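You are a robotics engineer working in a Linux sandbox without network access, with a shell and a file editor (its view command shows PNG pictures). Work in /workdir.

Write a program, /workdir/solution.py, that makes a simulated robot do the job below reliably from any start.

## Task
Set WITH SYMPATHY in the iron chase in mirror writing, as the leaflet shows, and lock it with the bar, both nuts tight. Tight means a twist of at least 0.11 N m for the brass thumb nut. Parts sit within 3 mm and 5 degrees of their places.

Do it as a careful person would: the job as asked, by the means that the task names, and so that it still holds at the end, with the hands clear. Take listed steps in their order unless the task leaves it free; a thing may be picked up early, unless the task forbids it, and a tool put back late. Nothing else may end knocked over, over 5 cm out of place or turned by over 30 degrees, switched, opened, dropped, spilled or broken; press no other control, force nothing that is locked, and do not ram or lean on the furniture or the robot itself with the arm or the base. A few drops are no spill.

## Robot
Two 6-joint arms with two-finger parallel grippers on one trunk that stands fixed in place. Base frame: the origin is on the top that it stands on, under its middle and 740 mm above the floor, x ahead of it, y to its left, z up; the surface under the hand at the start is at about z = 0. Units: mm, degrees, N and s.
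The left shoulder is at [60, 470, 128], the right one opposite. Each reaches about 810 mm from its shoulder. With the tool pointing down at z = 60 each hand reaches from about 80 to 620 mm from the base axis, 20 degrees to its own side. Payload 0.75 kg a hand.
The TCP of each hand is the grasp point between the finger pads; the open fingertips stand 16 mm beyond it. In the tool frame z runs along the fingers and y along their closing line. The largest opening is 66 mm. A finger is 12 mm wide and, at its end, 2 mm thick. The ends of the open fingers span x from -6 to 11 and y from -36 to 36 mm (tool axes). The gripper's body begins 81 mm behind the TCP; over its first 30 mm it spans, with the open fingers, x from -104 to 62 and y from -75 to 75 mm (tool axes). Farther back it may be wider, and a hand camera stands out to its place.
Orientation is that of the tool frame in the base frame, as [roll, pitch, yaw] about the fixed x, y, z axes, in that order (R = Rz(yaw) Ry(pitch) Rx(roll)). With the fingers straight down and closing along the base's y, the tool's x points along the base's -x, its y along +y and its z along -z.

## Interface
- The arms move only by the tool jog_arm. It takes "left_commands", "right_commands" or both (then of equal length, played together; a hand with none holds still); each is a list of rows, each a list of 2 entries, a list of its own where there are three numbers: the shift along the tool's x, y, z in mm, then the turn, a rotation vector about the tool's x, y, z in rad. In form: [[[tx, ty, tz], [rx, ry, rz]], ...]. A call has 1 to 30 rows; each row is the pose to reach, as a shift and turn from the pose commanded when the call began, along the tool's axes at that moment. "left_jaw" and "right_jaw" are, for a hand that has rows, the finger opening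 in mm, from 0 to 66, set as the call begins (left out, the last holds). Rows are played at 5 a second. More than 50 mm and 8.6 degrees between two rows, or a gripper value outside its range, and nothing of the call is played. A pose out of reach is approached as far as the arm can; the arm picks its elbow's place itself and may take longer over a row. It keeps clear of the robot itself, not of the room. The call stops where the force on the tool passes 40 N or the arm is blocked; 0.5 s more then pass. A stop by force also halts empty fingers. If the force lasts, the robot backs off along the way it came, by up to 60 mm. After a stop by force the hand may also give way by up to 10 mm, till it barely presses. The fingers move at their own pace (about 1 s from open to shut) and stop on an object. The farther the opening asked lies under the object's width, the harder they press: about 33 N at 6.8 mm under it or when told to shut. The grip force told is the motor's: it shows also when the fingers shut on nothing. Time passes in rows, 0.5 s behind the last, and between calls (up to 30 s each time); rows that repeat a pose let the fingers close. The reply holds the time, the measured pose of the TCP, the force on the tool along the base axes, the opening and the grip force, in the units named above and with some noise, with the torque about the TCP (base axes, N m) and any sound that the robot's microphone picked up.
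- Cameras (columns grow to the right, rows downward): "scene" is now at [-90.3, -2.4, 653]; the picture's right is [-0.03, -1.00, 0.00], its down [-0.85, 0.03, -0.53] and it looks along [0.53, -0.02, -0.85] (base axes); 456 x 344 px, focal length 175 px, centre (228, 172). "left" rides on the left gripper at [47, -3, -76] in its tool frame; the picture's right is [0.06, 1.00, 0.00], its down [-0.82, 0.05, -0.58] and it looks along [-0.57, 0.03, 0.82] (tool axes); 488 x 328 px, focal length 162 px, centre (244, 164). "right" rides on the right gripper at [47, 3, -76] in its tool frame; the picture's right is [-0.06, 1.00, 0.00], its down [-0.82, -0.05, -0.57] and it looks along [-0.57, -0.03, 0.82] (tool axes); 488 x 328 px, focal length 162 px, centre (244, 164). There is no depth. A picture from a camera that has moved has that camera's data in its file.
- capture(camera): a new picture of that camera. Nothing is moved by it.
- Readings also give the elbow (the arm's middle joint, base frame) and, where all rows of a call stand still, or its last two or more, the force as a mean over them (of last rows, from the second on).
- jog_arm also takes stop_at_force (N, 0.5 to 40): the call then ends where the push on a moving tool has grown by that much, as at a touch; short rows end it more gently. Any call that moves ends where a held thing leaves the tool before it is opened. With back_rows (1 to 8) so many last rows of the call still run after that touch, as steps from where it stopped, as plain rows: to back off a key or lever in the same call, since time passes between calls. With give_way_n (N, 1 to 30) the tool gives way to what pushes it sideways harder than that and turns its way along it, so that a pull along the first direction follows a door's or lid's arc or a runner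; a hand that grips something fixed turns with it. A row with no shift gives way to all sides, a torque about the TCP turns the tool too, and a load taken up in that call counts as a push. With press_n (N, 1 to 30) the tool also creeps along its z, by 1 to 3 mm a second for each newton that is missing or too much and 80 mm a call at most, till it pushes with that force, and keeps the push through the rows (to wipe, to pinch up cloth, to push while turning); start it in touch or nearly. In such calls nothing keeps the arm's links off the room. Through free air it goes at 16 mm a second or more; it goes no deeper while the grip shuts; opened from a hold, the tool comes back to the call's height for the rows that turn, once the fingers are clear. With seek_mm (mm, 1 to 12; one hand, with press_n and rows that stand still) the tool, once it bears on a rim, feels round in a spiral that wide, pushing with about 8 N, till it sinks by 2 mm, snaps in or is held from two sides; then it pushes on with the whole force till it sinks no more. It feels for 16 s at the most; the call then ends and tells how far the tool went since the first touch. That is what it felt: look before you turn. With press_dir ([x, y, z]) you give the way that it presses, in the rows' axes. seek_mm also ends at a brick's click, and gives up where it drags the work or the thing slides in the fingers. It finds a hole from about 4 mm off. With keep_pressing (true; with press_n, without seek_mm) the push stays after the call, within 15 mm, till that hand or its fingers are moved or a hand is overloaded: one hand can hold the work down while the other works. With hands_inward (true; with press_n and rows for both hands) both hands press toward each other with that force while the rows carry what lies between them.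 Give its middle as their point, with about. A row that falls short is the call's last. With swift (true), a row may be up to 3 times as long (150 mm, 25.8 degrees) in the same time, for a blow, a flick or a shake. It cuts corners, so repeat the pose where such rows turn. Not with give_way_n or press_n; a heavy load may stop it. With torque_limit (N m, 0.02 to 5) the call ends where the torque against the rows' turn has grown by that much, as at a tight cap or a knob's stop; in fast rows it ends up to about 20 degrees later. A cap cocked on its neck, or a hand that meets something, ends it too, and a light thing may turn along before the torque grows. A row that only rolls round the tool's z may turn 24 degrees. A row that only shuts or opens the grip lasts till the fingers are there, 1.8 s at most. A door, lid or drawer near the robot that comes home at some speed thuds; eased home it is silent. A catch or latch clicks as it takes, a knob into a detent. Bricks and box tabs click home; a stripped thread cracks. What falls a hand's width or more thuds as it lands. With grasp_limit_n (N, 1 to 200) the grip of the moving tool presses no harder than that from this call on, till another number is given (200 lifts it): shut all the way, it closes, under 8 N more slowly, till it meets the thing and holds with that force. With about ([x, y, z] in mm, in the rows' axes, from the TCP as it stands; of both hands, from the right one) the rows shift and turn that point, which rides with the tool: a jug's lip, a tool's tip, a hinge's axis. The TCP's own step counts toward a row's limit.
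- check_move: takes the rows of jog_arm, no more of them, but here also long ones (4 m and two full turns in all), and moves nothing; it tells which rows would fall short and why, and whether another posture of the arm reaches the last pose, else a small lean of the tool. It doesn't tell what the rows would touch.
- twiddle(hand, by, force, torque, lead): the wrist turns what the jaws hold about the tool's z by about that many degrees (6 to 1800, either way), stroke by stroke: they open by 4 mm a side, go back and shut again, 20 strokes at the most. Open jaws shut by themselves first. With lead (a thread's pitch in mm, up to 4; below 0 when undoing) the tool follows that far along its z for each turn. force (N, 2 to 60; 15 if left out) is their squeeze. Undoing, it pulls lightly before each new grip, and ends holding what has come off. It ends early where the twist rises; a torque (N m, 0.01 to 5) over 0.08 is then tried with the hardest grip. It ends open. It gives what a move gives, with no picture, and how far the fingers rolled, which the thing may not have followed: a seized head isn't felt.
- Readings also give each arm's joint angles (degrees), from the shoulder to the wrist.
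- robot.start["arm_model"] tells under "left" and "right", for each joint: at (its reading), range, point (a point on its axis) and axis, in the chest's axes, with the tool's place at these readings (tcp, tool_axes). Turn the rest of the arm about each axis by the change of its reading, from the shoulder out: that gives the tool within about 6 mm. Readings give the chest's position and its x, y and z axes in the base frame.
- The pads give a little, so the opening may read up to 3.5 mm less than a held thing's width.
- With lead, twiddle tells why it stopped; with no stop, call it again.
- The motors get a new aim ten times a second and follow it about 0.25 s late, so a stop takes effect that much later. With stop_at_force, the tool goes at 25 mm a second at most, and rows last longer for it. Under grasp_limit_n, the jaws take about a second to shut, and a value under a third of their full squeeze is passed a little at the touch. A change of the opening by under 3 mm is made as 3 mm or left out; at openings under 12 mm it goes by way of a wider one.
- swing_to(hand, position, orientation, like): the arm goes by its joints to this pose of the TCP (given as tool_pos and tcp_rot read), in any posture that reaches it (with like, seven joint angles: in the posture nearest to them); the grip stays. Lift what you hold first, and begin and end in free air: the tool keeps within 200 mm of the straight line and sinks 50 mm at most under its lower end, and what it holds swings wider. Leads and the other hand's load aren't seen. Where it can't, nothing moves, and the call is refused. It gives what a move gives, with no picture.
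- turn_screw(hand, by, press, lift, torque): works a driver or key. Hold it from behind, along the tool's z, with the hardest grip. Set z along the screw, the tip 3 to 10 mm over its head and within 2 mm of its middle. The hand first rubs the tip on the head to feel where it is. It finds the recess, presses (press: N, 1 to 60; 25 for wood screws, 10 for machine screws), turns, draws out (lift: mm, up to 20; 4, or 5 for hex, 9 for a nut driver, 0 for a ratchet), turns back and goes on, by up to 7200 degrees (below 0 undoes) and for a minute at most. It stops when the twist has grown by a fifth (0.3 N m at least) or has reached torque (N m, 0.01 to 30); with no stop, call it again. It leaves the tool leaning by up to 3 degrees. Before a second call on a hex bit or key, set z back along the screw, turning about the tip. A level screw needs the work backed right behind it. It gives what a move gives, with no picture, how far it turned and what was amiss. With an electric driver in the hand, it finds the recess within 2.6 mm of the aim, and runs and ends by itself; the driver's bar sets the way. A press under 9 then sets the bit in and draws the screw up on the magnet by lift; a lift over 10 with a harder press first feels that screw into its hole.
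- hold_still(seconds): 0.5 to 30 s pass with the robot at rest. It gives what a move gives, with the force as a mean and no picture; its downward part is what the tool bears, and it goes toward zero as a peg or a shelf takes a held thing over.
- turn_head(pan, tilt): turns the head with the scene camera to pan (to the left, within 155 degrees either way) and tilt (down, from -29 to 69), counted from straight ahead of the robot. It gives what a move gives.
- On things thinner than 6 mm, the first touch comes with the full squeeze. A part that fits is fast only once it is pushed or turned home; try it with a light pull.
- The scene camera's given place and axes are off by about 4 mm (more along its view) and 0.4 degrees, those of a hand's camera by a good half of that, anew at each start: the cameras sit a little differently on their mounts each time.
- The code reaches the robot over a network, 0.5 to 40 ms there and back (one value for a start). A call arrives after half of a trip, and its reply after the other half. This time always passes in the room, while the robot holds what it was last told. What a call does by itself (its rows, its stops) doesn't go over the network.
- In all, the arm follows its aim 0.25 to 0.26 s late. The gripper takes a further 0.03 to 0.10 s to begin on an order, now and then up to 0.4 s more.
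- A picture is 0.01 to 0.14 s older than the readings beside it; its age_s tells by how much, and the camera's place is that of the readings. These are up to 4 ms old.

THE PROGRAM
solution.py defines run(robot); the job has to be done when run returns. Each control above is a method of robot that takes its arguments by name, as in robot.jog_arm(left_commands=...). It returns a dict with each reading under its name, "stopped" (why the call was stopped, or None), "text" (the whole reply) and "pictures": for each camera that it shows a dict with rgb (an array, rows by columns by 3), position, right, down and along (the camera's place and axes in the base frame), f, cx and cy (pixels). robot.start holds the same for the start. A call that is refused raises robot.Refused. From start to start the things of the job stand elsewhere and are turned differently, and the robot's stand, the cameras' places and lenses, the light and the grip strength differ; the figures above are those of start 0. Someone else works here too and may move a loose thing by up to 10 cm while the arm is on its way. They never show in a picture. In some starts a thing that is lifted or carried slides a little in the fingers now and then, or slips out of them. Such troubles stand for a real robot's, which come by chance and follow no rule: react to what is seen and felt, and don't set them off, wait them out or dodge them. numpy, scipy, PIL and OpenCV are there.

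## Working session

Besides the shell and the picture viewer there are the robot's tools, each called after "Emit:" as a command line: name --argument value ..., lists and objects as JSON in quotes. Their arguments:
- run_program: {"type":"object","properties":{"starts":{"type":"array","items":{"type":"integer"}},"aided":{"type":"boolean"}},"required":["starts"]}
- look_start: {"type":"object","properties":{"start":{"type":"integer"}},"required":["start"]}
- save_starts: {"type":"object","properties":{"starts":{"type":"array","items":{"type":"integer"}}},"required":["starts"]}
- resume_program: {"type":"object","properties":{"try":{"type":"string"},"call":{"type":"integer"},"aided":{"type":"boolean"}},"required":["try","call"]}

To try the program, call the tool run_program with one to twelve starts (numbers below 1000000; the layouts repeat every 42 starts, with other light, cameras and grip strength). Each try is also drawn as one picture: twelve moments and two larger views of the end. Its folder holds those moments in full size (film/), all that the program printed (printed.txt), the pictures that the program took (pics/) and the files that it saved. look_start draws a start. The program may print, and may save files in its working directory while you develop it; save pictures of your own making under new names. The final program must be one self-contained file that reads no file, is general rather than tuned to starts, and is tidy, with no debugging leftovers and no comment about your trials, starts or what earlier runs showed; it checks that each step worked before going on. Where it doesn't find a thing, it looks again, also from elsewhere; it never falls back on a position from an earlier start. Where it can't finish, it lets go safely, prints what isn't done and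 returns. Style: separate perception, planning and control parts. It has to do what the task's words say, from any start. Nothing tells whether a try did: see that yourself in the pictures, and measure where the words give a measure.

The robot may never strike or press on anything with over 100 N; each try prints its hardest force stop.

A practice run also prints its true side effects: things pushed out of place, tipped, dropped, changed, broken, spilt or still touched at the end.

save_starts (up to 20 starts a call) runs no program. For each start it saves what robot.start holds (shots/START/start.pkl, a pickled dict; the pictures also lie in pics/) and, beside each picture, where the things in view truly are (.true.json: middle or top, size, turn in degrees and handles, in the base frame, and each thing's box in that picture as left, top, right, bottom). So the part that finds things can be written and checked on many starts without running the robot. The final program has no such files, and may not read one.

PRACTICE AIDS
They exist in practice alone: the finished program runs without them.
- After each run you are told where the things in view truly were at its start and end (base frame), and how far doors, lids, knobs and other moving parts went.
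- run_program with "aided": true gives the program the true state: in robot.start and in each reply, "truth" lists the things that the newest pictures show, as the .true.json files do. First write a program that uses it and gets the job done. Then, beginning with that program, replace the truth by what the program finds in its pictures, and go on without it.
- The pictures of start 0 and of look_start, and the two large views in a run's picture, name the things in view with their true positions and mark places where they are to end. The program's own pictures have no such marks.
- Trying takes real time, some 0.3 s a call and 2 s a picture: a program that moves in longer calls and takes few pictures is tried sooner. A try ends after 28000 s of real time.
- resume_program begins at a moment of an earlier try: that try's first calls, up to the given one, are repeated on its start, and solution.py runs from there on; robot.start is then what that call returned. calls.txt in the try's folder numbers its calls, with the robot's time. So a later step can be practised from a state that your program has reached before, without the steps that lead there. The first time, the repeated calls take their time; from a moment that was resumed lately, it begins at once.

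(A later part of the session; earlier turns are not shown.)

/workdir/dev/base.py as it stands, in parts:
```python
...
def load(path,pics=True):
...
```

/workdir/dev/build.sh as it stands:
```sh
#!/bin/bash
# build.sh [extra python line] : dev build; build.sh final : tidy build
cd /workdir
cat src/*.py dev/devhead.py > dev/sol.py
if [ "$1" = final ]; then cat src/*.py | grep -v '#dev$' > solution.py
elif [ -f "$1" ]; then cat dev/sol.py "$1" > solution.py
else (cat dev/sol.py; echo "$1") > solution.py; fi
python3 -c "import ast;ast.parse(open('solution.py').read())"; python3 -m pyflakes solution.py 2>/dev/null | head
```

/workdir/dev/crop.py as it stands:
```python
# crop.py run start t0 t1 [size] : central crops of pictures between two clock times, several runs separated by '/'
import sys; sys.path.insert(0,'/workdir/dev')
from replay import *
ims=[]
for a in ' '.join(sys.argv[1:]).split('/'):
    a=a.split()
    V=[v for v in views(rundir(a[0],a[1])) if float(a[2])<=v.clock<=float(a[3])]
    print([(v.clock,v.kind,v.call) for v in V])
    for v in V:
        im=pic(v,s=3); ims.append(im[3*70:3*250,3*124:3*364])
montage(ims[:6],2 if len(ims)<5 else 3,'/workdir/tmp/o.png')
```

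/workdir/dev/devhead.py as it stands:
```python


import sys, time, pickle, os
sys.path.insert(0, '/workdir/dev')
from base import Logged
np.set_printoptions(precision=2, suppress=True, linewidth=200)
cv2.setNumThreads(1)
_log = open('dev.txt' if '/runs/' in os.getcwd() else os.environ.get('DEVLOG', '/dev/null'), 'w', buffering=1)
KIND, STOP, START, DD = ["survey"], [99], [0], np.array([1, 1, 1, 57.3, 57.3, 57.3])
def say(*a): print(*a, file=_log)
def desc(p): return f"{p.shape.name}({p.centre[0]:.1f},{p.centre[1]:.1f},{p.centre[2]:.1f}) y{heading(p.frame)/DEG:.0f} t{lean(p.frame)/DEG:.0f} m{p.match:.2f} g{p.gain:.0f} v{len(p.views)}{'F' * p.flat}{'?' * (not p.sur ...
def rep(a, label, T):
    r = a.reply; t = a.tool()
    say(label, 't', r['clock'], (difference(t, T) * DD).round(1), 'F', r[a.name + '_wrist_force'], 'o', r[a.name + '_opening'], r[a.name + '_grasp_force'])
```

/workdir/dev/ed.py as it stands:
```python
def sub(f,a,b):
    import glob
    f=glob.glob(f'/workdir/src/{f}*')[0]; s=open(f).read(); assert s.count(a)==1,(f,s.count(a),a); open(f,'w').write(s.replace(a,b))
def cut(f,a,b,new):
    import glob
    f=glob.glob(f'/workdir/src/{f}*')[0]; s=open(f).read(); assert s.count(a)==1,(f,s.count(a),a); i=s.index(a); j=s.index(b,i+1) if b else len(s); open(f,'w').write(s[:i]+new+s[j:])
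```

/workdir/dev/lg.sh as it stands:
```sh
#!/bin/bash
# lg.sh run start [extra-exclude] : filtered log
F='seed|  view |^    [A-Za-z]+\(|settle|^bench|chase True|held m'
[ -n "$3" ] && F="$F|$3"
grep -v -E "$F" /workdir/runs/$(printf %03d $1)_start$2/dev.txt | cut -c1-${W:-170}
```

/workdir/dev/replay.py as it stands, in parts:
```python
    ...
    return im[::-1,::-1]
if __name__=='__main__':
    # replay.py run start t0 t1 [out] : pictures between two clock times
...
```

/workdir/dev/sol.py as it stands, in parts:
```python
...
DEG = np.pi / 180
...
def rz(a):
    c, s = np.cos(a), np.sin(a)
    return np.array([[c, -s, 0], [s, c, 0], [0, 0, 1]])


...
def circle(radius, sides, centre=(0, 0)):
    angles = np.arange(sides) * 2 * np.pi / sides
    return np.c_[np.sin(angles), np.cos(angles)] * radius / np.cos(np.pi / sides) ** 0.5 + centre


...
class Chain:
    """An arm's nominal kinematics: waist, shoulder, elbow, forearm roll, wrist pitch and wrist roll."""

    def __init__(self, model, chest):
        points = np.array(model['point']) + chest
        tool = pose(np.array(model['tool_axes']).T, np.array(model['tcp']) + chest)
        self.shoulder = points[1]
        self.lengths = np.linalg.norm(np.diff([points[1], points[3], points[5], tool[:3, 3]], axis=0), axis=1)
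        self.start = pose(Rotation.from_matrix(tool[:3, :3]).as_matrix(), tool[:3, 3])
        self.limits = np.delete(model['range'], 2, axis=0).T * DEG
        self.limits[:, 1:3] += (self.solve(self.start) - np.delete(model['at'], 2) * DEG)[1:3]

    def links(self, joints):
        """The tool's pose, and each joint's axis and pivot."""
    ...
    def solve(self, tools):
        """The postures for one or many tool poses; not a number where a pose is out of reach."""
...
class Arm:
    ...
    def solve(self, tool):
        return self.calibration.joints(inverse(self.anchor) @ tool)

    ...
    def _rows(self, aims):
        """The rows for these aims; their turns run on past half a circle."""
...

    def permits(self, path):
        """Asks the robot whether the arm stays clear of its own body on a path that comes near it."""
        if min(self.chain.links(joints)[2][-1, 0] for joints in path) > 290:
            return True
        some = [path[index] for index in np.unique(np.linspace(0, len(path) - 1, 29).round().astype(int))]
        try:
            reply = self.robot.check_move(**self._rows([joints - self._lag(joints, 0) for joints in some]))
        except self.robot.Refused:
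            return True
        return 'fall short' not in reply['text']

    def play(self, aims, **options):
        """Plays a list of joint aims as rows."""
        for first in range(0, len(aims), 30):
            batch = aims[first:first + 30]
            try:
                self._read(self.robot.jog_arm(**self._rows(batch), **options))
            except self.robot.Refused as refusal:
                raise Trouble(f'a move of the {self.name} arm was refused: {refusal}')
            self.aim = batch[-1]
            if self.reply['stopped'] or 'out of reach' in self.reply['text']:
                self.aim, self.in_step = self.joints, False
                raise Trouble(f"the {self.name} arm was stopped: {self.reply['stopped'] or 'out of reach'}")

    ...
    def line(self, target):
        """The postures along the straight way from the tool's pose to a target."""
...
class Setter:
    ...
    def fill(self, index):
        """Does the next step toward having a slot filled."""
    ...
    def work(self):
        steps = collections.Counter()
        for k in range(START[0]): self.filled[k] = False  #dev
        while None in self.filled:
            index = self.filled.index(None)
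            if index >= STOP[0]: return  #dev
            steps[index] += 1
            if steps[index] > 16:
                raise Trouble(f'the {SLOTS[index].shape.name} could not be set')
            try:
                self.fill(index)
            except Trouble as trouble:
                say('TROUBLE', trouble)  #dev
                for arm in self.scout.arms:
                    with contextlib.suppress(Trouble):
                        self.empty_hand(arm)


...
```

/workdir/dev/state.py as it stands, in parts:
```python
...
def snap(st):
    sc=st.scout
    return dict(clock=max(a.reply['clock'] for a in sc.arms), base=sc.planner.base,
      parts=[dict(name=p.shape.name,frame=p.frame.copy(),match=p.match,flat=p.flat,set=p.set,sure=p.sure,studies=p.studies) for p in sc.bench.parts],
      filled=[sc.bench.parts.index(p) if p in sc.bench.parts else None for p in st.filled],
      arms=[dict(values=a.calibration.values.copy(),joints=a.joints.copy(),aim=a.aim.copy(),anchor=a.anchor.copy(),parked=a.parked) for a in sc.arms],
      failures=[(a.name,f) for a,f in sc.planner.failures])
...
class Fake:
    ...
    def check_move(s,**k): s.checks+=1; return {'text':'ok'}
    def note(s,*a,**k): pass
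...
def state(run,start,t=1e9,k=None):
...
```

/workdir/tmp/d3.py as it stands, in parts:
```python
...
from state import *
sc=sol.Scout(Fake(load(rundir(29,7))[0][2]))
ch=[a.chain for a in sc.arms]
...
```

View /workdir/tmp/o.png

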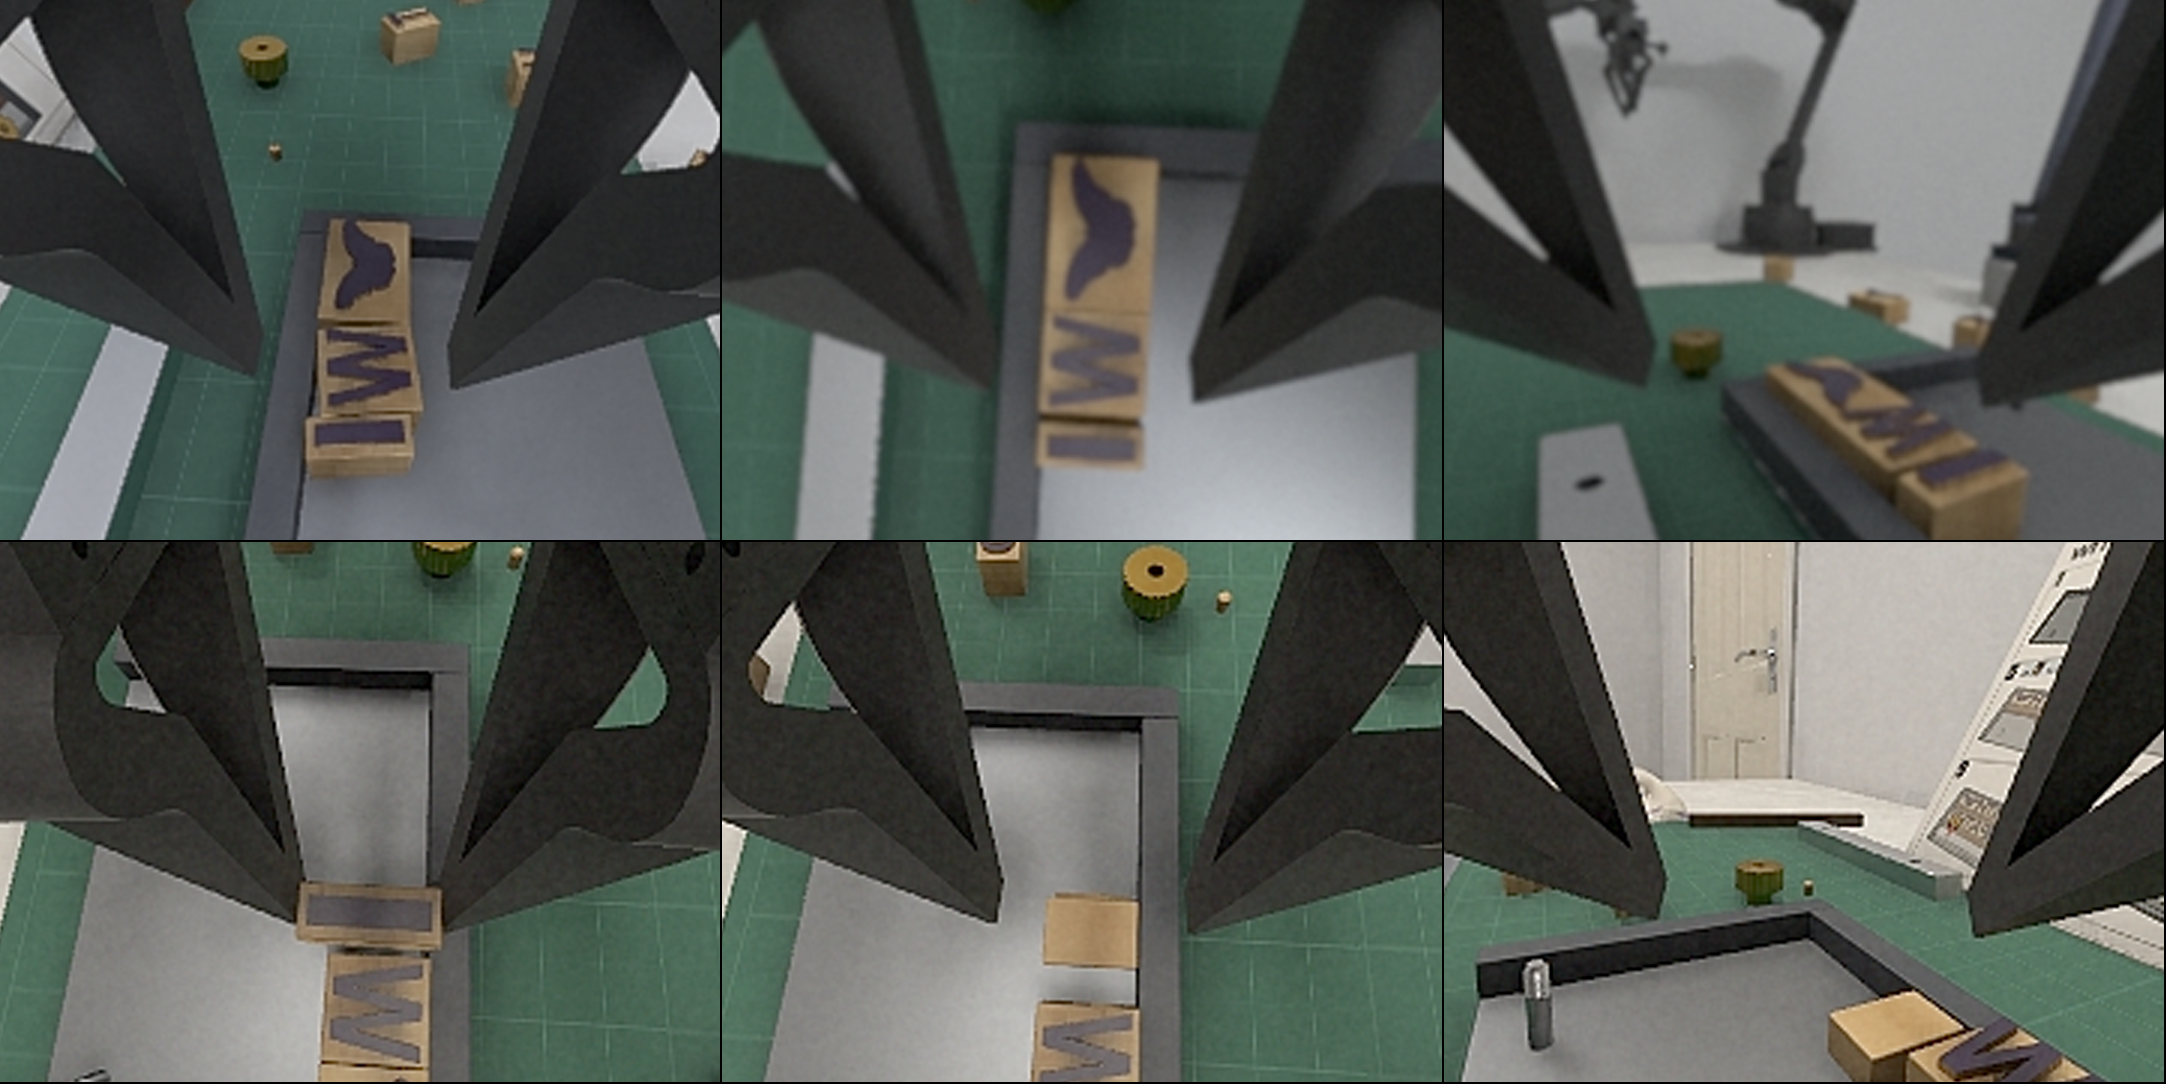

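```bash
cd /workdir; sed -i 's/rundir(29,7)/rundir(27,7)/' tmp/d3.py; sed -i 's/^cv2.imwrite.*/cv2.imwrite("tmp\/o.png",cv2.resize(im[...,::-1],None,fx=.7,fy=.7,interpolation=cv2.INTER_AREA))/' tmp/d3.py; python3 tmp/d3.py && echo ok
```

```text
Counter({'ok': 2110, ("the arm would meet the robot's body", True): 779, ("the arm would meet the robot's body", False): 391})
552 213 [ 33.67  64.42  94.21 109.93 132.   168.38 204.29] [  0.64  17.99  63.75  88.64 104.57 151.36 241.47]
ok
```

View /workdir/tmp/o.png

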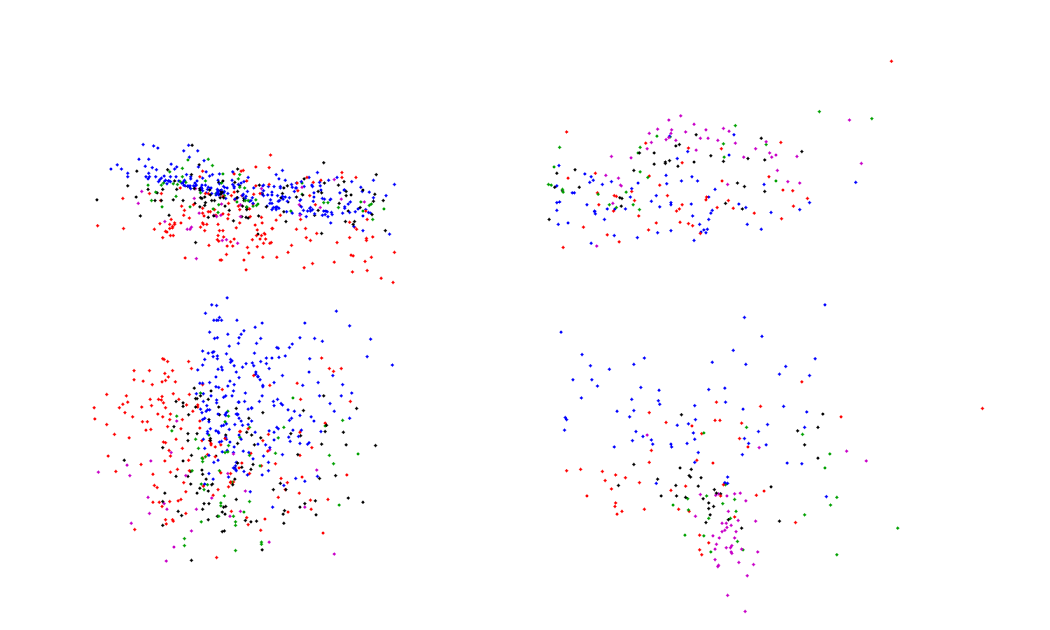

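```bash
cd /workdir; cat > tmp/d4.py <<'EOF'
import pickle,numpy as np
from scipy.optimize import minimize
np.set_printoptions(precision=1,suppress=True,linewidth=200)
F,B=pickle.load(open('tmp/body.pkl','rb'))
T,P,k,q=[np.concatenate([a,b]) for a,b in zip(F,B)]; y=np.r_[np.zeros(len(F[0])),np.ones(len(B[0]))]
own=np.hypot(*(T[:,:2,3]-P[:,0,:2]).T)<335
own&=np.abs(T[:,1,3])>200
def seg(a,b,c):  # 2D distance of point c from segment ab
    d=b-a; t=np.clip(((c-a)*d).sum(-1)/((d*d).sum(-1)+1e-9),0,1); return np.linalg.norm(a+t[...,None]*d-c,axis=-1)
def fit(name,f,x0,sel):
    def loss(x,w):
        g=f(x,sel); m=np.where(y[sel]>0,g,-g)/w
        return np.log1p(np.minimum(np.exp(np.minimum(m,30)),1e9)**1).clip(0,None).__pow__(1).clip(0,8).sum()+((x-x0)**2).sum()/60**2
    x=np.array(x0,float); x0=x.copy()
    for w in (12,6,3,2): x=minimize(loss,x,args=(w,),method='L-BFGS-B',options=dict(maxiter=150)).x
    g=f(x,sel); print(name,sel.sum(),'blocked pct',np.percentile(g[y[sel]>0],[1,10,50,90,97,99,100]),'free pct',np.percentile(g[y[sel]==0],[0,.1,1,3,10]))
    return x
def post(x,s,all=False):
    c=np.array([x[0],0]); t=T[s]; S=x[4:].reshape(-1,4)
    W=S[None,:,:3]@t[:,:3,:3].transpose(0,2,1)+t[:,None,:3,3]
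    g=np.c_[np.linalg.norm(W[...,:2]-c,axis=-1)-S[:,3],seg(P[s,2,:2],P[s,3,:2],c)-x[1],seg(P[s,3,:2],P[s,3,:2]+t[:,:2,2]*x[3],c)-x[2]]
    return g if all else g.min(1)
x=fit('post',post,[0,130,130,100, 0,0,0,80, 0,45,-90,110, 0,-45,-90,110, 40,0,-90,110, -40,0,-120,110],~own)
print(x[:4]);print(x[4:].reshape(-1,4)); print(np.bincount(post(x,~own&(y>0),True).argmin(1)))
def base(x,s,all=False):
    t=T[s]; S=x[8:].reshape(-1,4); sh=P[s,0]
    W=S[None,:,:3]@t[:,:3,:3].transpose(0,2,1)+t[:,None,:3,3]
    def cap(a,b):
        d=(b-a)[:,None]; u=np.clip(((W-a[:,None])*d).sum(-1)/((d*d).sum(-1)+1e-9),0,1); return np.linalg.norm(a[:,None]+u[...,None]*d-W,axis=-1)-S[:,3]
    z=np.array([0,0,1.])
    g=np.stack([cap(sh+z*x[0],sh+z*x[1])-x[2],cap(sh,P[s,2])-x[3]],1)
    return g.reshape(len(g),-1) if all else g.min((1,2))
x=fit('own',base,[-120,0,90,50,0,0,0,0, 0,0,0,30, 0,45,-90,40, 0,-45,-90,40, 40,0,-90,40, -60,0,-120,40, 0,0,-180,40],own)
print(x[:4]);print(x[8:].reshape(-1,4)); print(np.bincount(base(x,own&(y>0),True).argmin(1)))
EOF
time python3 tmp/d4.py
```

```text
post 4990 blocked pct [ -5.2  -3.9  -1.8   0.1   3.4  12.6 173. ] free pct [-0.5 -0.1  0.6  1.4  4.1]
[-409.4  562.3  129.9  100. ]
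[[   0.    -0.     0.    80. ]
 [  -0.    44.9  -90.   109.9]
 [  -0.   -44.9  -89.9  110. ]
 [  39.9   -0.   -90.   109.9]
 [ -39.8    0.  -120.   109.7]]
[  0   0   0   0   0 467]
own 3635 blocked pct [-14.7  -4.8  23.2 120.4 149.  151.8 166.5] free pct [-22.3 -11.5  -2.4   2.3  15.4]
[-174.2  -87.3   84.5   17.9]
[[   1.4  -30.6  -39.7   63.1]
 [   0.7   35.   -23.7   54.6]
 [ -18.6   -2.7 -143.8  102.8]
 [ 205.    30.2 -123.5  -27.8]
 [-236.5  -24.7  -41.2  -40.5]
 [   0.2   -0.5 -180.    40.3]]
[82 95 50 11 22  0  2  2 11 18  5]
real	2m27.760s
user	2m48.923s
sys	0m25.948s
```

```bash
cd /workdir; cat > tmp/d5.py <<'EOF'
import pickle,numpy as np,cv2
F,B=pickle.load(open('tmp/body.pkl','rb'))
im=np.full((760,1300,3),255,np.uint8)
for S,blocked in((F,0),(B,1)):
    T,P,k,q=S
    for t,p,kk in zip(T,P,k):
        x,y,z=p[3]; y*=1-2*kk
        col=(200,200,200) if not blocked else tuple(int(c) for c in cv2.applyColorMap(np.uint8([[np.clip((z-140)/230*255,0,255)]]),cv2.COLORMAP_JET)[0,0])
        if x<300: cv2.circle(im,(int(330+y*1.2),int(400-x*1.2)),2 if blocked else 1,col,-1)
        r=np.hypot(x-60,y-470); rt=np.hypot(t[0,3]-60,t[1,3]*(1-2*kk)-470)
        if r<300 and y>300: cv2.circle(im,(int(50+r*1.5),int(1000-240-rt*1.)),2 if blocked else 1,col,-1)
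for x in range(0,301,50): cv2.line(im,(0,int(400-x*1.2)),(15,int(400-x*1.2)),(0,0,0))
cv2.circle(im,(330,400),5,(0,0,0));cv2.circle(im,(330+564,400-72),5,(0,0,0))
cv2.imwrite('tmp/o.png',im)
EOF
python3 tmp/d5.py
```

```text
(no output)
```

View /workdir/tmp/o.png

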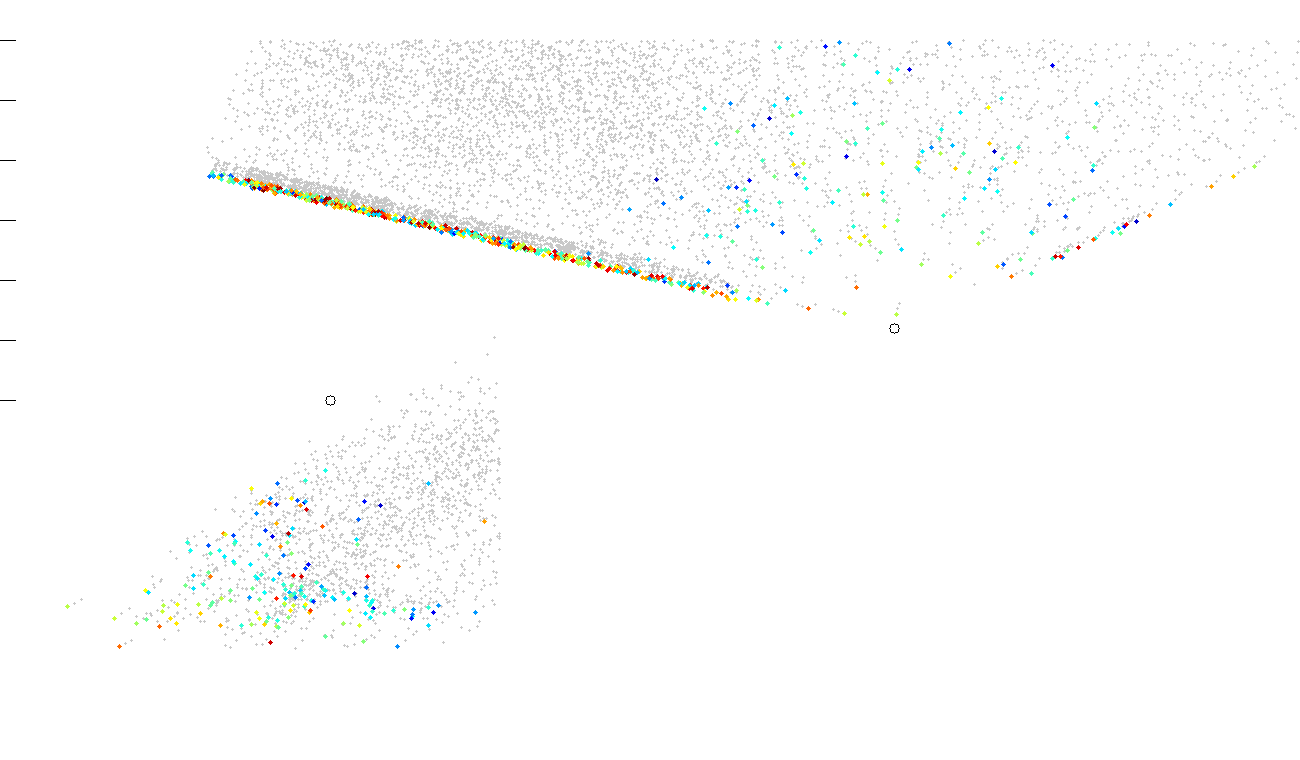

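```bash
cd /workdir; cat > tmp/d6.py <<'EOF'
import sys; sys.path.insert(0,'/workdir/dev')
from data import *
F,B=pickle.load(open('tmp/body.pkl','rb'))
for k in (0,1):
    qf=F[3][F[2]==k,0]/DEG; qb=B[3][B[2]==k,0]/DEG
    print(k,'free',qf.min(),qf.max(),'blocked low',np.sort(qb[qb<-60])[-12:],'high',np.sort(qb[qb>60])[:12])
T,P,k,q=[np.concatenate([a,b]) for a,b in zip(F,B)]; y=np.r_[np.zeros(len(F[0])),np.ones(len(B[0]))]
w=q[:,0]*(1-2*k)/DEG
s=(w>-75.5)&(w<64)&(np.hypot(*(T[:,:2,3]-P[:,0,:2]).T)<340)
T,P,k,q,y=T[s],P[s],k[s],q[s],y[s]; print(len(y),y.sum())
# tool in the turret's frame
R=np.array([rz(-a) for a in q[:,0]]); L=np.tile(np.eye(4),(len(y),1,1)); L[:,:3,:3]=R@T[:,:3,:3]; L[:,:3,3]=(R@(T[:,:3,3]-P[:,0]*[1,1,0])[...,None])[...,0]
pickle.dump((T,P,k,q,y,L),open('tmp/own.pkl','wb'))
rt=np.hypot(L[:,0,3],L[:,1,3]); b=y>0
print('tcp radius blocked',np.percentile(rt[b],[0,25,50,75,90,97,100]))
im=np.full((800,1400,3),255,np.uint8)
for j in np.argsort(y):
    col=(0,0,255) if y[j] else (190,190,190); r=2 if y[j] else 1
    cv2.circle(im,(int(rt[j]*2),int(390-L[j,2,3]*2)),r,col,-1)
    cv2.circle(im,(int(720+q[j,4]/DEG*5),int(390-(q[j,5]/DEG+180))),r,col,-1)
    cv2.circle(im,(int(350+T[j,1,3]*(1-2*k[j])-470),int(790-T[j,0,3])),r,col,-1)
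    cv2.circle(im,(int(720+q[j,2]/DEG*4),int(790-q[j,4]/DEG*3)),r,col,-1)
cv2.imwrite('tmp/o.png',im)
EOF
python3 tmp/d6.py
```

```text
0 free -77.88006158383502 66.34428098604772 blocked low [-77.11 -77.11 -77.11 -77.11 -77.1  -77.09 -77.07 -76.66 -71.1  -63.79 -63.49 -62.14] high [61.65 65.84 65.9  65.97 66.01 66.02 66.19 66.24 66.25 66.31 66.35 66.36]
1 free -65.9494051017964 77.8208283898388 blocked low [-67.22 -66.23 -66.07 -66.04 -65.99 -65.83] high [61.71 61.78 65.51 65.88 69.92 70.6  73.5  74.52 75.84 76.38 77.06 77.08]
3562 129.0
tcp radius blocked [113.7  147.1  159.45 173.72 205.63 242.52 261.6 ]
```

View /workdir/tmp/o.png

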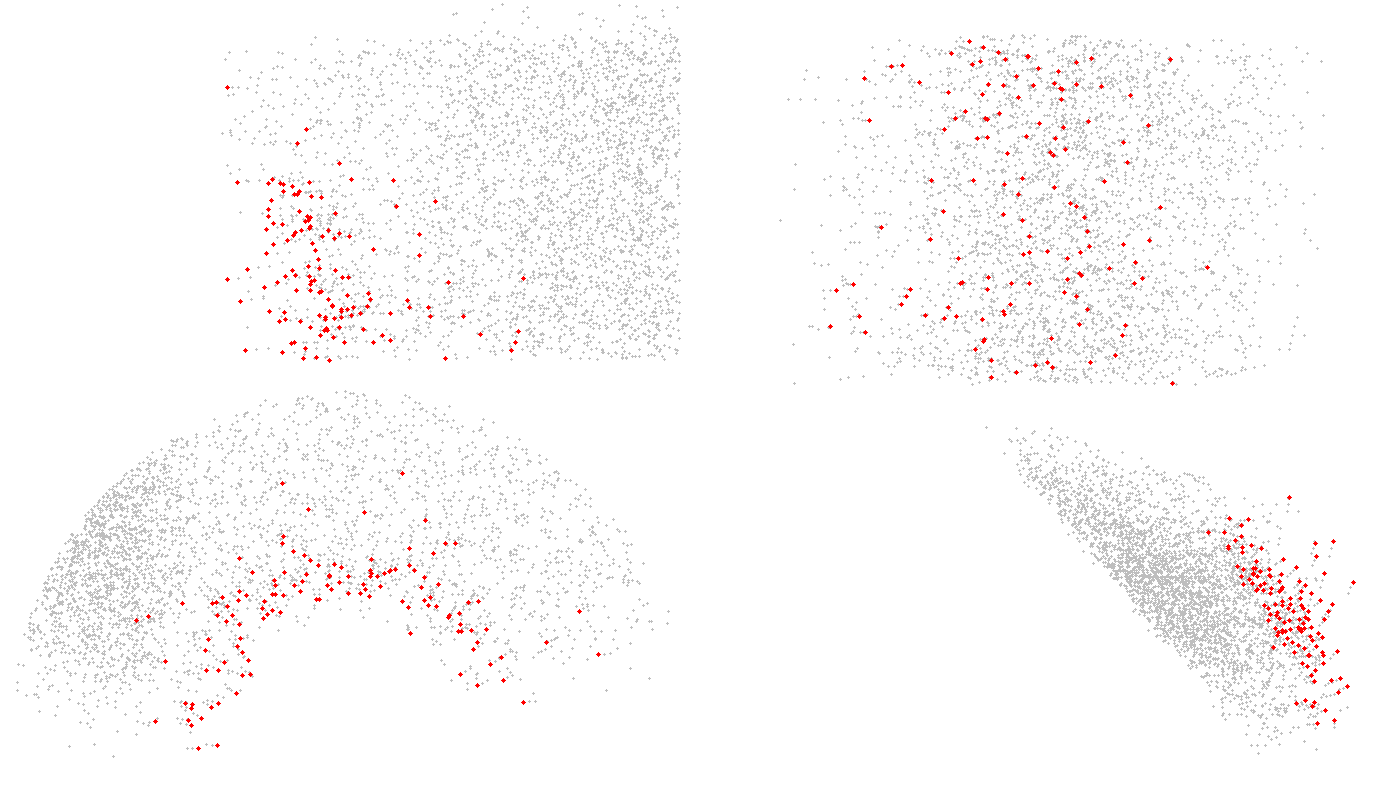

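```bash
cd /workdir
cat > tmp/e3.py <<'EOF'
import sys; sys.path.insert(0,'/workdir/dev')
from ed import *
sub('50','''        self.limits[:, 1:3] += (self.solve(self.start) - np.delete(model['at'], 2) * DEG)[1:3]
''','''        self.limits[:, 1:3] += (self.solve(self.start) - np.delete(model['at'], 2) * DEG)[1:3]
        self.limits[:, 0] = np.sort(np.sign(self.shoulder[1]) * self.WAIST_ROOM)
''')
sub('50','''forearm roll, wrist pitch and wrist roll."""
''','''forearm roll, wrist pitch and wrist roll."""

    WAIST_ROOM = np.array([-76.5, 65]) * DEG
''')
cut('70','    def permits(self','    def play(self','''    def permits(self, path):
        """Asks the robot whether the hand stays well clear of its own arm on a path that folds that arm."""
        path = np.array(path)
        if (path[:, 2] + 0.35 * path[:, 4]).max() < 138 * DEG:
            return True
        some = path[np.unique(np.linspace(0, len(path) - 1, 29).round().astype(int))] + np.array([0, 0, 1.2, 0, 0, 0]) * DEG
        try:
            return "the robot's body" not in self.robot.check_move(**self._rows(some))['text']
        except self.robot.Refused:
            return True

''')
sub('80','''            index = self.filled.index(None)
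''','''            index = self.filled.index(None)
            self.scout.arms[0].robot.note('state', state=snap(self))  #dev
''')
EOF
python3 tmp/e3.py; sed -n '/^def snap/,/failures=/p' dev/state.py >> dev/devhead.py; dev/build.sh; cat > tmp/d7.py <<'EOF'
import sys; sys.path.insert(0,'/workdir/dev')
from state import *
def plan(run,start,t=1e9,k=None):
    sc,st=state(run,start,t,k); i=st.filled.index(None); sc.planner.failures=[]
    st.carry=lambda m,i: print(start,i,m and (desc(m.part),m.pick.arm.name,round(m.cost,1),m.rest is None,m.target[:3,3]))
    st.push_strip=lambda p,i: print('push',desc(p))
    t0=time.time(); st.fill(i); print('  ',round(time.time()-t0,2),sc.arms[0].robot.checks)
    return sc,st
if __name__=='__main__':
  for s,t in ((103,1e9),(104,1e9),(108,500),(111,1e9),(107,510)):
    sc,st=plan(28,s,t)
    if s==103: print([desc(p) for p in sc.bench.parts if not p.set])
EOF
python3 tmp/d7.py
```

```text
103 16 None
   0.15 0
['chase(-42.0,0.2,20.3) y0 t0 m0.90 g0 v0F', 'bar(121.7,-167.0,18.5) y5 t0 m0.86 g0 v0F', 'nut(53.7,20.2,21.5) y2 t0 m0.90 g0 v0F', 'nut(110.7,64.3,21.5) y-2 t0 m0.89 g0 v0F']
104 15 None
   0.55 0
108 12 ('T(-69.7,-176.5,22.5) y-60 t0 m0.86 g0 v0F', 'left', np.float64(1.6), True, array([-48.27,  31.88,  28.8 ]))
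   0.05 0
111 13 ('H(-49.8,54.9,28.8) y-90 t0 m0.82 g0 v0F', 'left', np.float64(1.6), True, array([-48.34,  52.46,  28.8 ]))
   0.06 0
107 13 ('H(-170.0,-184.8,10.9) y37 t90 m0.82 g0 v0F?', 'right', np.float64(5.1), False, array([ -92.  , -300.  ,   21.95]))
   0.64 0
```

```bash
cd /workdir; W=120 dev/lg.sh 28 100 'no way|  pick|  read|  at t|shut t|^trouble' | sed -n '/^HOME 4/,/^HOME 5/p' | sed 's/ F \[/ [/; s/ o [0-9].*//'; W=120 dev/lg.sh 28 103 'no way|  pick|  read|  at t|shut t|^trouble' | sed -n '/^HOME 4/,/^HOME 5/p' | sed 's/ F \[/ [/; s/ o [0-9].*//'; grep -B6 "^trouble the chase" runs/028_start103/dev.txt | cut -c1-120
```

```text
HOME 4 H [-0.38  0.07 -0.   -0.   -0.   -0.53] t 223.2 cpu 17
move 5 butterfly(-78.9,-417.4,16.4) y3 t26 m0.82 g219 v7 right cost 4.5 open 44 tilt 39 direct
    bring[-33.8  -2.1   1.5] t 246.4 [-2.2 -0.1 -1.3 -0.   0.3  0.1] [-0.2, 1.4, 1.1]
    bring[-32.8   3.4   1.5] t 247.6 [-1.  -2.  -1.2 -0.4  0.3  0.1] [-4.9, -11.1, 2.4]
    bring[-24.8   2.9   1.5] t 248.9 [-7.7 -1.3 -1.3 -0.7  0.5  0.7] [-9.1, -16.0, 6.0]
    down t 258.8 [ 1.3 -0.1  0.1  0.  -0.4 -0. ] [1.0, -0.5, 0.9]
    rest butterfly(-77.4,-417.6,17.6) y3 t28 m0.88 g42 v1 [ 1.52 -0.25  1.21  1.87  0.5   0.4 ]
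TROUBLE the butterfly met something on its way
move 5 butterfly(-77.4,-417.6,17.6) y3 t28 m0.88 g42 v1 right cost 7.6 open 44 tilt 41 direct
    bring[-33.8  -2.1   1.5] t 282.5 [-1.9  0.6  1.4 -0.1  0.2 -0.1] [-0.4, 0.5, 3.2]
    bring[-32.8   3.4   1.5] t 283.7 [-1.1 -1.1  0.9 -0.   0.2  0.2] [-4.8, -10.1, 4.5]
    bring[-24.8   2.9   1.5] t 285.0 [-8.7 -0.   0.1 -0.4  0.3  1. ] [-7.6, -14.8, 5.8]
    down t 294.9 [ 1.2 -0.9  0.8 -0.1 -0.2 -0.2] [0.5, -1.1, 1.7]
    rest butterfly(-77.2,-418.0,17.5) y3 t29 m0.89 g43 v1 [ 0.15 -0.37 -0.1   0.77  0.72 -0.06]
TROUBLE the butterfly met something on its way
move 5 butterfly(-77.2,-418.0,17.5) y3 t29 m0.89 g43 v1 right cost 10.7 open 44 tilt 42 direct
    bring[-33.8  -2.1   1.5] t 318.9 [ 1.5 -0.5 -0.5 -0.1 -0.1 -0.3] [-0.1, -0.3, 3.6]
    bring[-32.8   3.4   1.5] t 320.1 [ 1.4 -1.3 -0.4 -0.1 -0.2 -0.4] [-3.8, -6.5, 1.2]
    bring[-24.8   2.9   1.5] t 321.4 [-5.3 -0.5 -0.3 -0.3  0.   0.5] [-7.4, -13.3, 5.2]
    down t 331.3 [ 1.2 -1.3  0.3  0.  -0.2  0.3] [1.8, 0.0, 1.8]
    rest butterfly(-76.9,-415.4,15.7) y5 t38 m0.59 g17 v1 [ 0.31  2.63 -1.74  7.92  8.81  0.96]
TROUBLE the butterfly met something on its way
move 5 butterfly(-76.9,-415.4,15.7) y5 t38 m0.59 g17 v1 right cost 5.1 open 58 tilt 10 [-115.   150.    22.5]
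    down t 352.6 [-2.3  1.1  5.8  0.4 -0.3  0.1] [-0.4, -1.3, 6.4]
    rest butterfly(-117.0,150.6,22.5) y-177 t0 m0.25 g-14 v1F? [-1.98  0.6   0.   -0.    0.    3.19]
study butterfly(-117.0,150.6,22.5) y-177 t0 m0.25 g-14 v1F?
   -> butterfly(-117.1,150.6,20.9) y2 t178 m0.28 g-26 v3? butterfly(-117.5,163.2,22.5) y180 t0 m0.88 g159 v3F
move 5 butterfly(-117.5,163.2,22.5) y180 t0 m0.88 g159 v3F left cost 0.0 open 44 tilt 0 direct
    bring[-33.8  -2.1   1.5] t 396.8 [ 1.1 -0.9  1.2 -0.1 -0.2  0.1] [1.0, -0.8, 1.8]
    bring[-32.8   3.4   1.5] t 398.2 [ 0.1 -1.9  0.5 -0.  -0.1 -0.1] [2.8, -6.1, -1.8]
    bring[-24.8   2.9   1.5] t 399.4 [-3.  -1.2 -0.1 -0.2  0.  -0.3] [-3.4, 2.0, 0.3]
    bring[1.5 2.5 1.5] t 401.8 [-2.  -0.9  0.6  0.1 -0.  -0.1] [-4.9, 3.9, 0.4]
    bring[1.  0.9 1.5] t 402.7 [-1.4  0.1 -0.1  0.2  0.1 -0.1] [-4.9, 4.1, 0.3]
    rest butterfly(-5.1,64.5,28.8) y-90 t0 m0.79 g41 v1F [-0.46  1.58 -0.   -0.    0.    0.01]
HOME 5 butterfly [-0.62  1.63 -0.    0.    0.   -0.22] t 407.1 cpu 25
HOME 4 H [-1.29  0.3  -0.   -0.    0.   -0.06] t 267.4 cpu 20
move 5 butterfly(-192.8,374.1,11.5) y53 t0 m0.90 g46 v1F left cost 3.4 open 44 tilt 0 direct
    bring[-33.8  -2.1   1.5] t 285.9 [-0.1  0.6  0.3  0.   0.   0.2] [1.1, -0.8, 0.3]
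    bring[-32.8   3.4   1.5] t 287.1 [-0.4 -1.6 -0.6  0.1  0.   0.2] [3.8, -2.0, -1.1]
    bring[-24.8   2.9   1.5] t 288.3 [-4.4 -0.9 -0.6  0.2  0.6 -0.6] [-5.3, 2.0, 2.1]
    down t 298.3 [-0.4 -0.7 -0.2  0.2 -0.2 -0.2] [-0.1, -1.1, 1.2]
    rest butterfly(-193.4,373.6,11.5) y53 t0 m0.85 g42 v1F [-0.6  -0.51 -0.    0.   -0.    0.28]
TROUBLE the butterfly met something on its way
move 5 butterfly(-193.4,373.6,11.5) y53 t0 m0.85 g42 v1F left cost 5.8 open 44 tilt 20 direct
    bring[-33.8  -2.1   1.5] t 322.6 [ 0.5  0.3  0.2  0.1  0.1 -0.1] [0.2, -0.9, 1.3]
    bring[-32.8   3.4   1.5] t 323.8 [ 0.  -0.6  0.1 -0.2  0.  -0.4] [2.7, -3.2, -1.1]
    bring[-24.8   2.9   1.5] t 324.9 [-1.1  0.  -0.8  0.2  0.  -0.3] [-2.4, 1.1, -0.1]
    bring[1.5 2.5 1.5] t 327.1 [-1.2  0.4 -1.2  0.3  0.2 -0.3] [-5.3, 2.4, 0.7]
    bring[1.  0.9 1.5] t 328.0 [-0.7  0.6 -0.4  0.2  0.1  0.1] [-1.0, 2.2, -0.8]
    rest butterfly(-5.2,62.3,28.8) y-90 t0 m0.91 g47 v1F [-0.54 -0.13 -0.   -0.   -0.    0.18]
HOME 5 butterfly [-0.53 -0.16 -0.   -0.   -0.    0.18] t 332.5 cpu 21
    read True butterfly(-191.7,375.2,11.5) y53 t0 m0.77 g217 v8F
    at t 86.8 [ 0.6  1.   0.3  0.  -0.2  0. ] F [1.2, 0.5, 1.5] o 43.9 0.1
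      settle [ 0.    0.    0.   -0.01  0.32  0.05] [-0.1  -0.06  0.04 -0.08  0.42  0.03] t 88.6 [ 0.2 -0.7  0.6 -0.4 -0.
    shut t 90.8 [-0.1 -0.4  0.8 -0.6 -0.1 -0.1] F [0.3, -0.3, 0.1] o 28.9 28.1
    held m0.86 n85 0 [ 0.95 -0.09  1.13 -0.06 -0.18 -0.07] 28.9
    chase True 0 2 6 7 m0.43 [-42.37   0.15] -0.11
trouble the chase is not where it was
```

```bash
cd /workdir; for s in 100 101 102 103 104 105 106 107 108 110 111 112; do grep -h "^    chase [TF]" runs/028_start$s/dev.txt | awk -v s=$s '{m[NR]=substr($7,2); k[$3]++; if($2=="False")u++} END{n=asort(m); print s, n, "min",m[1],m[2],m[3],"med",m[int(n/2)], "choice",k[0]+0,k[1]+0,k[2]+0,"unloc",u+0}' 2>/dev/null || python3 - <<EOF
import numpy as np
L=[l.split() for l in open('runs/028_start$s/dev.txt') if l.startswith('    chase T') or l.startswith('    chase F')]
m=np.sort([float(l[6][1:]) for l in L]); print($s,len(m),m[:4],np.median(m),np.bincount([int(l[2]) for l in L],minlength=3),sum(l[1]=='False' for l in L))
EOF
done; grep -h "    held m" runs/028_start*/dev.txt | awk '{print substr($2,2)}' | sort -n | head -12 | paste -sd' '; grep -h "    pick " runs/028_start*/dev.txt | grep -o " m0\.[0-9]*" | sort | head -12 | paste -sd' '; grep -h "    rest " runs/028_start*/dev.txt | grep -o " m0\.[0-9]*" | sort | head -16 | paste -sd' '; python3 dev/crop.py 28 103 96 99 / 28 112 451 510
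```

```text
100 57 min 0.63 0.65 0.67 med 0.81 choice 48 9 0 unloc 0
101 6 min 0.76 0.76 0.76 med 0.76 choice 6 0 0 unloc 0
102 6 min 0.74 0.76 0.78 med 0.78 choice 6 0 0 unloc 0
103 40 min 0.43 0.59 0.61 med 0.78 choice 34 6 0 unloc 0
104 37 min 0.62 0.64 0.64 med 0.77 choice 31 6 0 unloc 0
105 6 min 0.63 0.65 0.68 med 0.68 choice 6 0 0 unloc 0
106 48 min 0.63 0.63 0.65 med 0.80 choice 45 3 0 unloc 0
107 28 min 0.64 0.70 0.70 med 0.77 choice 22 6 0 unloc 0
108 28 min 0.67 0.73 0.73 med 0.82 choice 24 4 0 unloc 0
110 50 min 0.69 0.69 0.71 med 0.82 choice 47 3 0 unloc 0
111 30 min 0.66 0.72 0.73 med 0.81 choice 26 4 0 unloc 0
112 49 min 0.62 0.66 0.67 med 0.81 choice 38 11 0 unloc 0
0.34 0.41 0.42 0.42 0.49 0.53 0.55 0.55 0.55 0.56 0.56 0.57
 m0.11  m0.25  m0.55  m0.57  m0.58  m0.58  m0.58  m0.58  m0.60  m0.61  m0.61  m0.62
 m0.25  m0.34  m0.39  m0.42  m0.47  m0.49  m0.53  m0.53  m0.53  m0.58  m0.59  m0.61  m0.61  m0.63  m0.63  m0.63
[(97.1, 'held', 290)]
[(458.7, 'pick', 579), (466.3, 'pick', 609), (487.1, 'held', 623), (500.1, 'held', 633)]
```

```bash
cd /workdir; W=130 dev/lg.sh 28 112 'no way|  read|^trouble' | sed -n '/^HOME 10/,/^HOME 11/p' | sed 's/ F \[/ [/; s/ o [0-9].*//' | head -24; W=130 dev/lg.sh 28 102 'no way|  read|^trouble' | sed -n '/^search/,$p' | cut -c1-100 | head -12
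```

```text
HOME 10 P [-0.31  0.22  0.    0.   -0.    1.43] t 444.3 cpu 25
move 11 A(-142.6,411.6,11.5) y107 t0 m0.78 g159 v6F left cost 4.2 open 44 tilt 30 direct
    pick 0.3907730800114415 A(-142.8,411.9,11.5) y107 t0 m0.80 g39 v0?
TROUBLE the left arm was stopped: out of reach
move 11 A(-142.8,411.9,11.5) y107 t0 m0.78 g159 v7F left cost 2.3 open 44 tilt 20 direct
    pick 0.5774544909488432 A(-142.6,411.4,11.5) y107 t0 m0.93 g43 v0?
TROUBLE the left arm was stopped: out of reach
move 11 A(-142.6,411.4,11.5) y107 t0 m0.78 g159 v8F left cost 6.6 open 44 tilt 30 direct
    pick 0.1274749622646192 A(-142.6,411.3,11.5) y107 t0 m0.88 g39 v0?
    at t 469.5 [ 0.3  1.7  0.1  2.   0.5 -0.2] [0.7, 0.9, 2.7]
    shut t 480.4 [ 1.5  1.8 -0.5  3.2  0.8  0.4] [0.4, 2.1, 0.7]
    down t 502.6 [-0.1  2.7  1.5 -0.  -0.4 -0.1] [-3.6, 3.5, 11.5]
TROUBLE the left arm was stopped: stopped in row 4 (left hand): the force on the tool changed by as much as was asked; the command
move 11 A(-142.7,414.1,14.0) y106 t0 m0.78 g159 v0 left cost 5.0 open 44 tilt 20 direct
    pick None A(-142.4,415.6,14.0) y107 t1 m0.25 g-12 v0?
search A [-142.66  414.1    14.04]
study A(-145.6,428.6,11.5) y105 t180 m0.77 g45 v3F?
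   -> A(-146.0,429.5,11.4) y-101 t90 m0.73 g139 v6F A(-146.0,429.5,11.4) y-106 t90 m0.73 g140 v6F
TROUBLE the A was not where it had been seen
move 11 A(-146.0,429.5,11.4) y-106 t90 m0.73 g140 v6F left cost 3.0 open 37 tilt 10 [-69.   200.    22.43]
    pick 1.157198797715525 A(-145.5,428.6,11.4) y-106 t90 m0.72 g14 v0?
    at t 537.0 [-0.2  0.4 -0.3 -0.1  0.2 -0.1] [1.1, 0.8, 1.2]
    shut t 539.3 [-0.5  0.6 -0.6 -0.4  0.2 -0.1] [0.9, 0.1, 0.6]
    down t 546.4 [-0.  -0.5 -0.3  0.   0.2 -0.1] [0.4, -0.3, 1.0]
search I [-4.59 -6.68 28.8 ]
```

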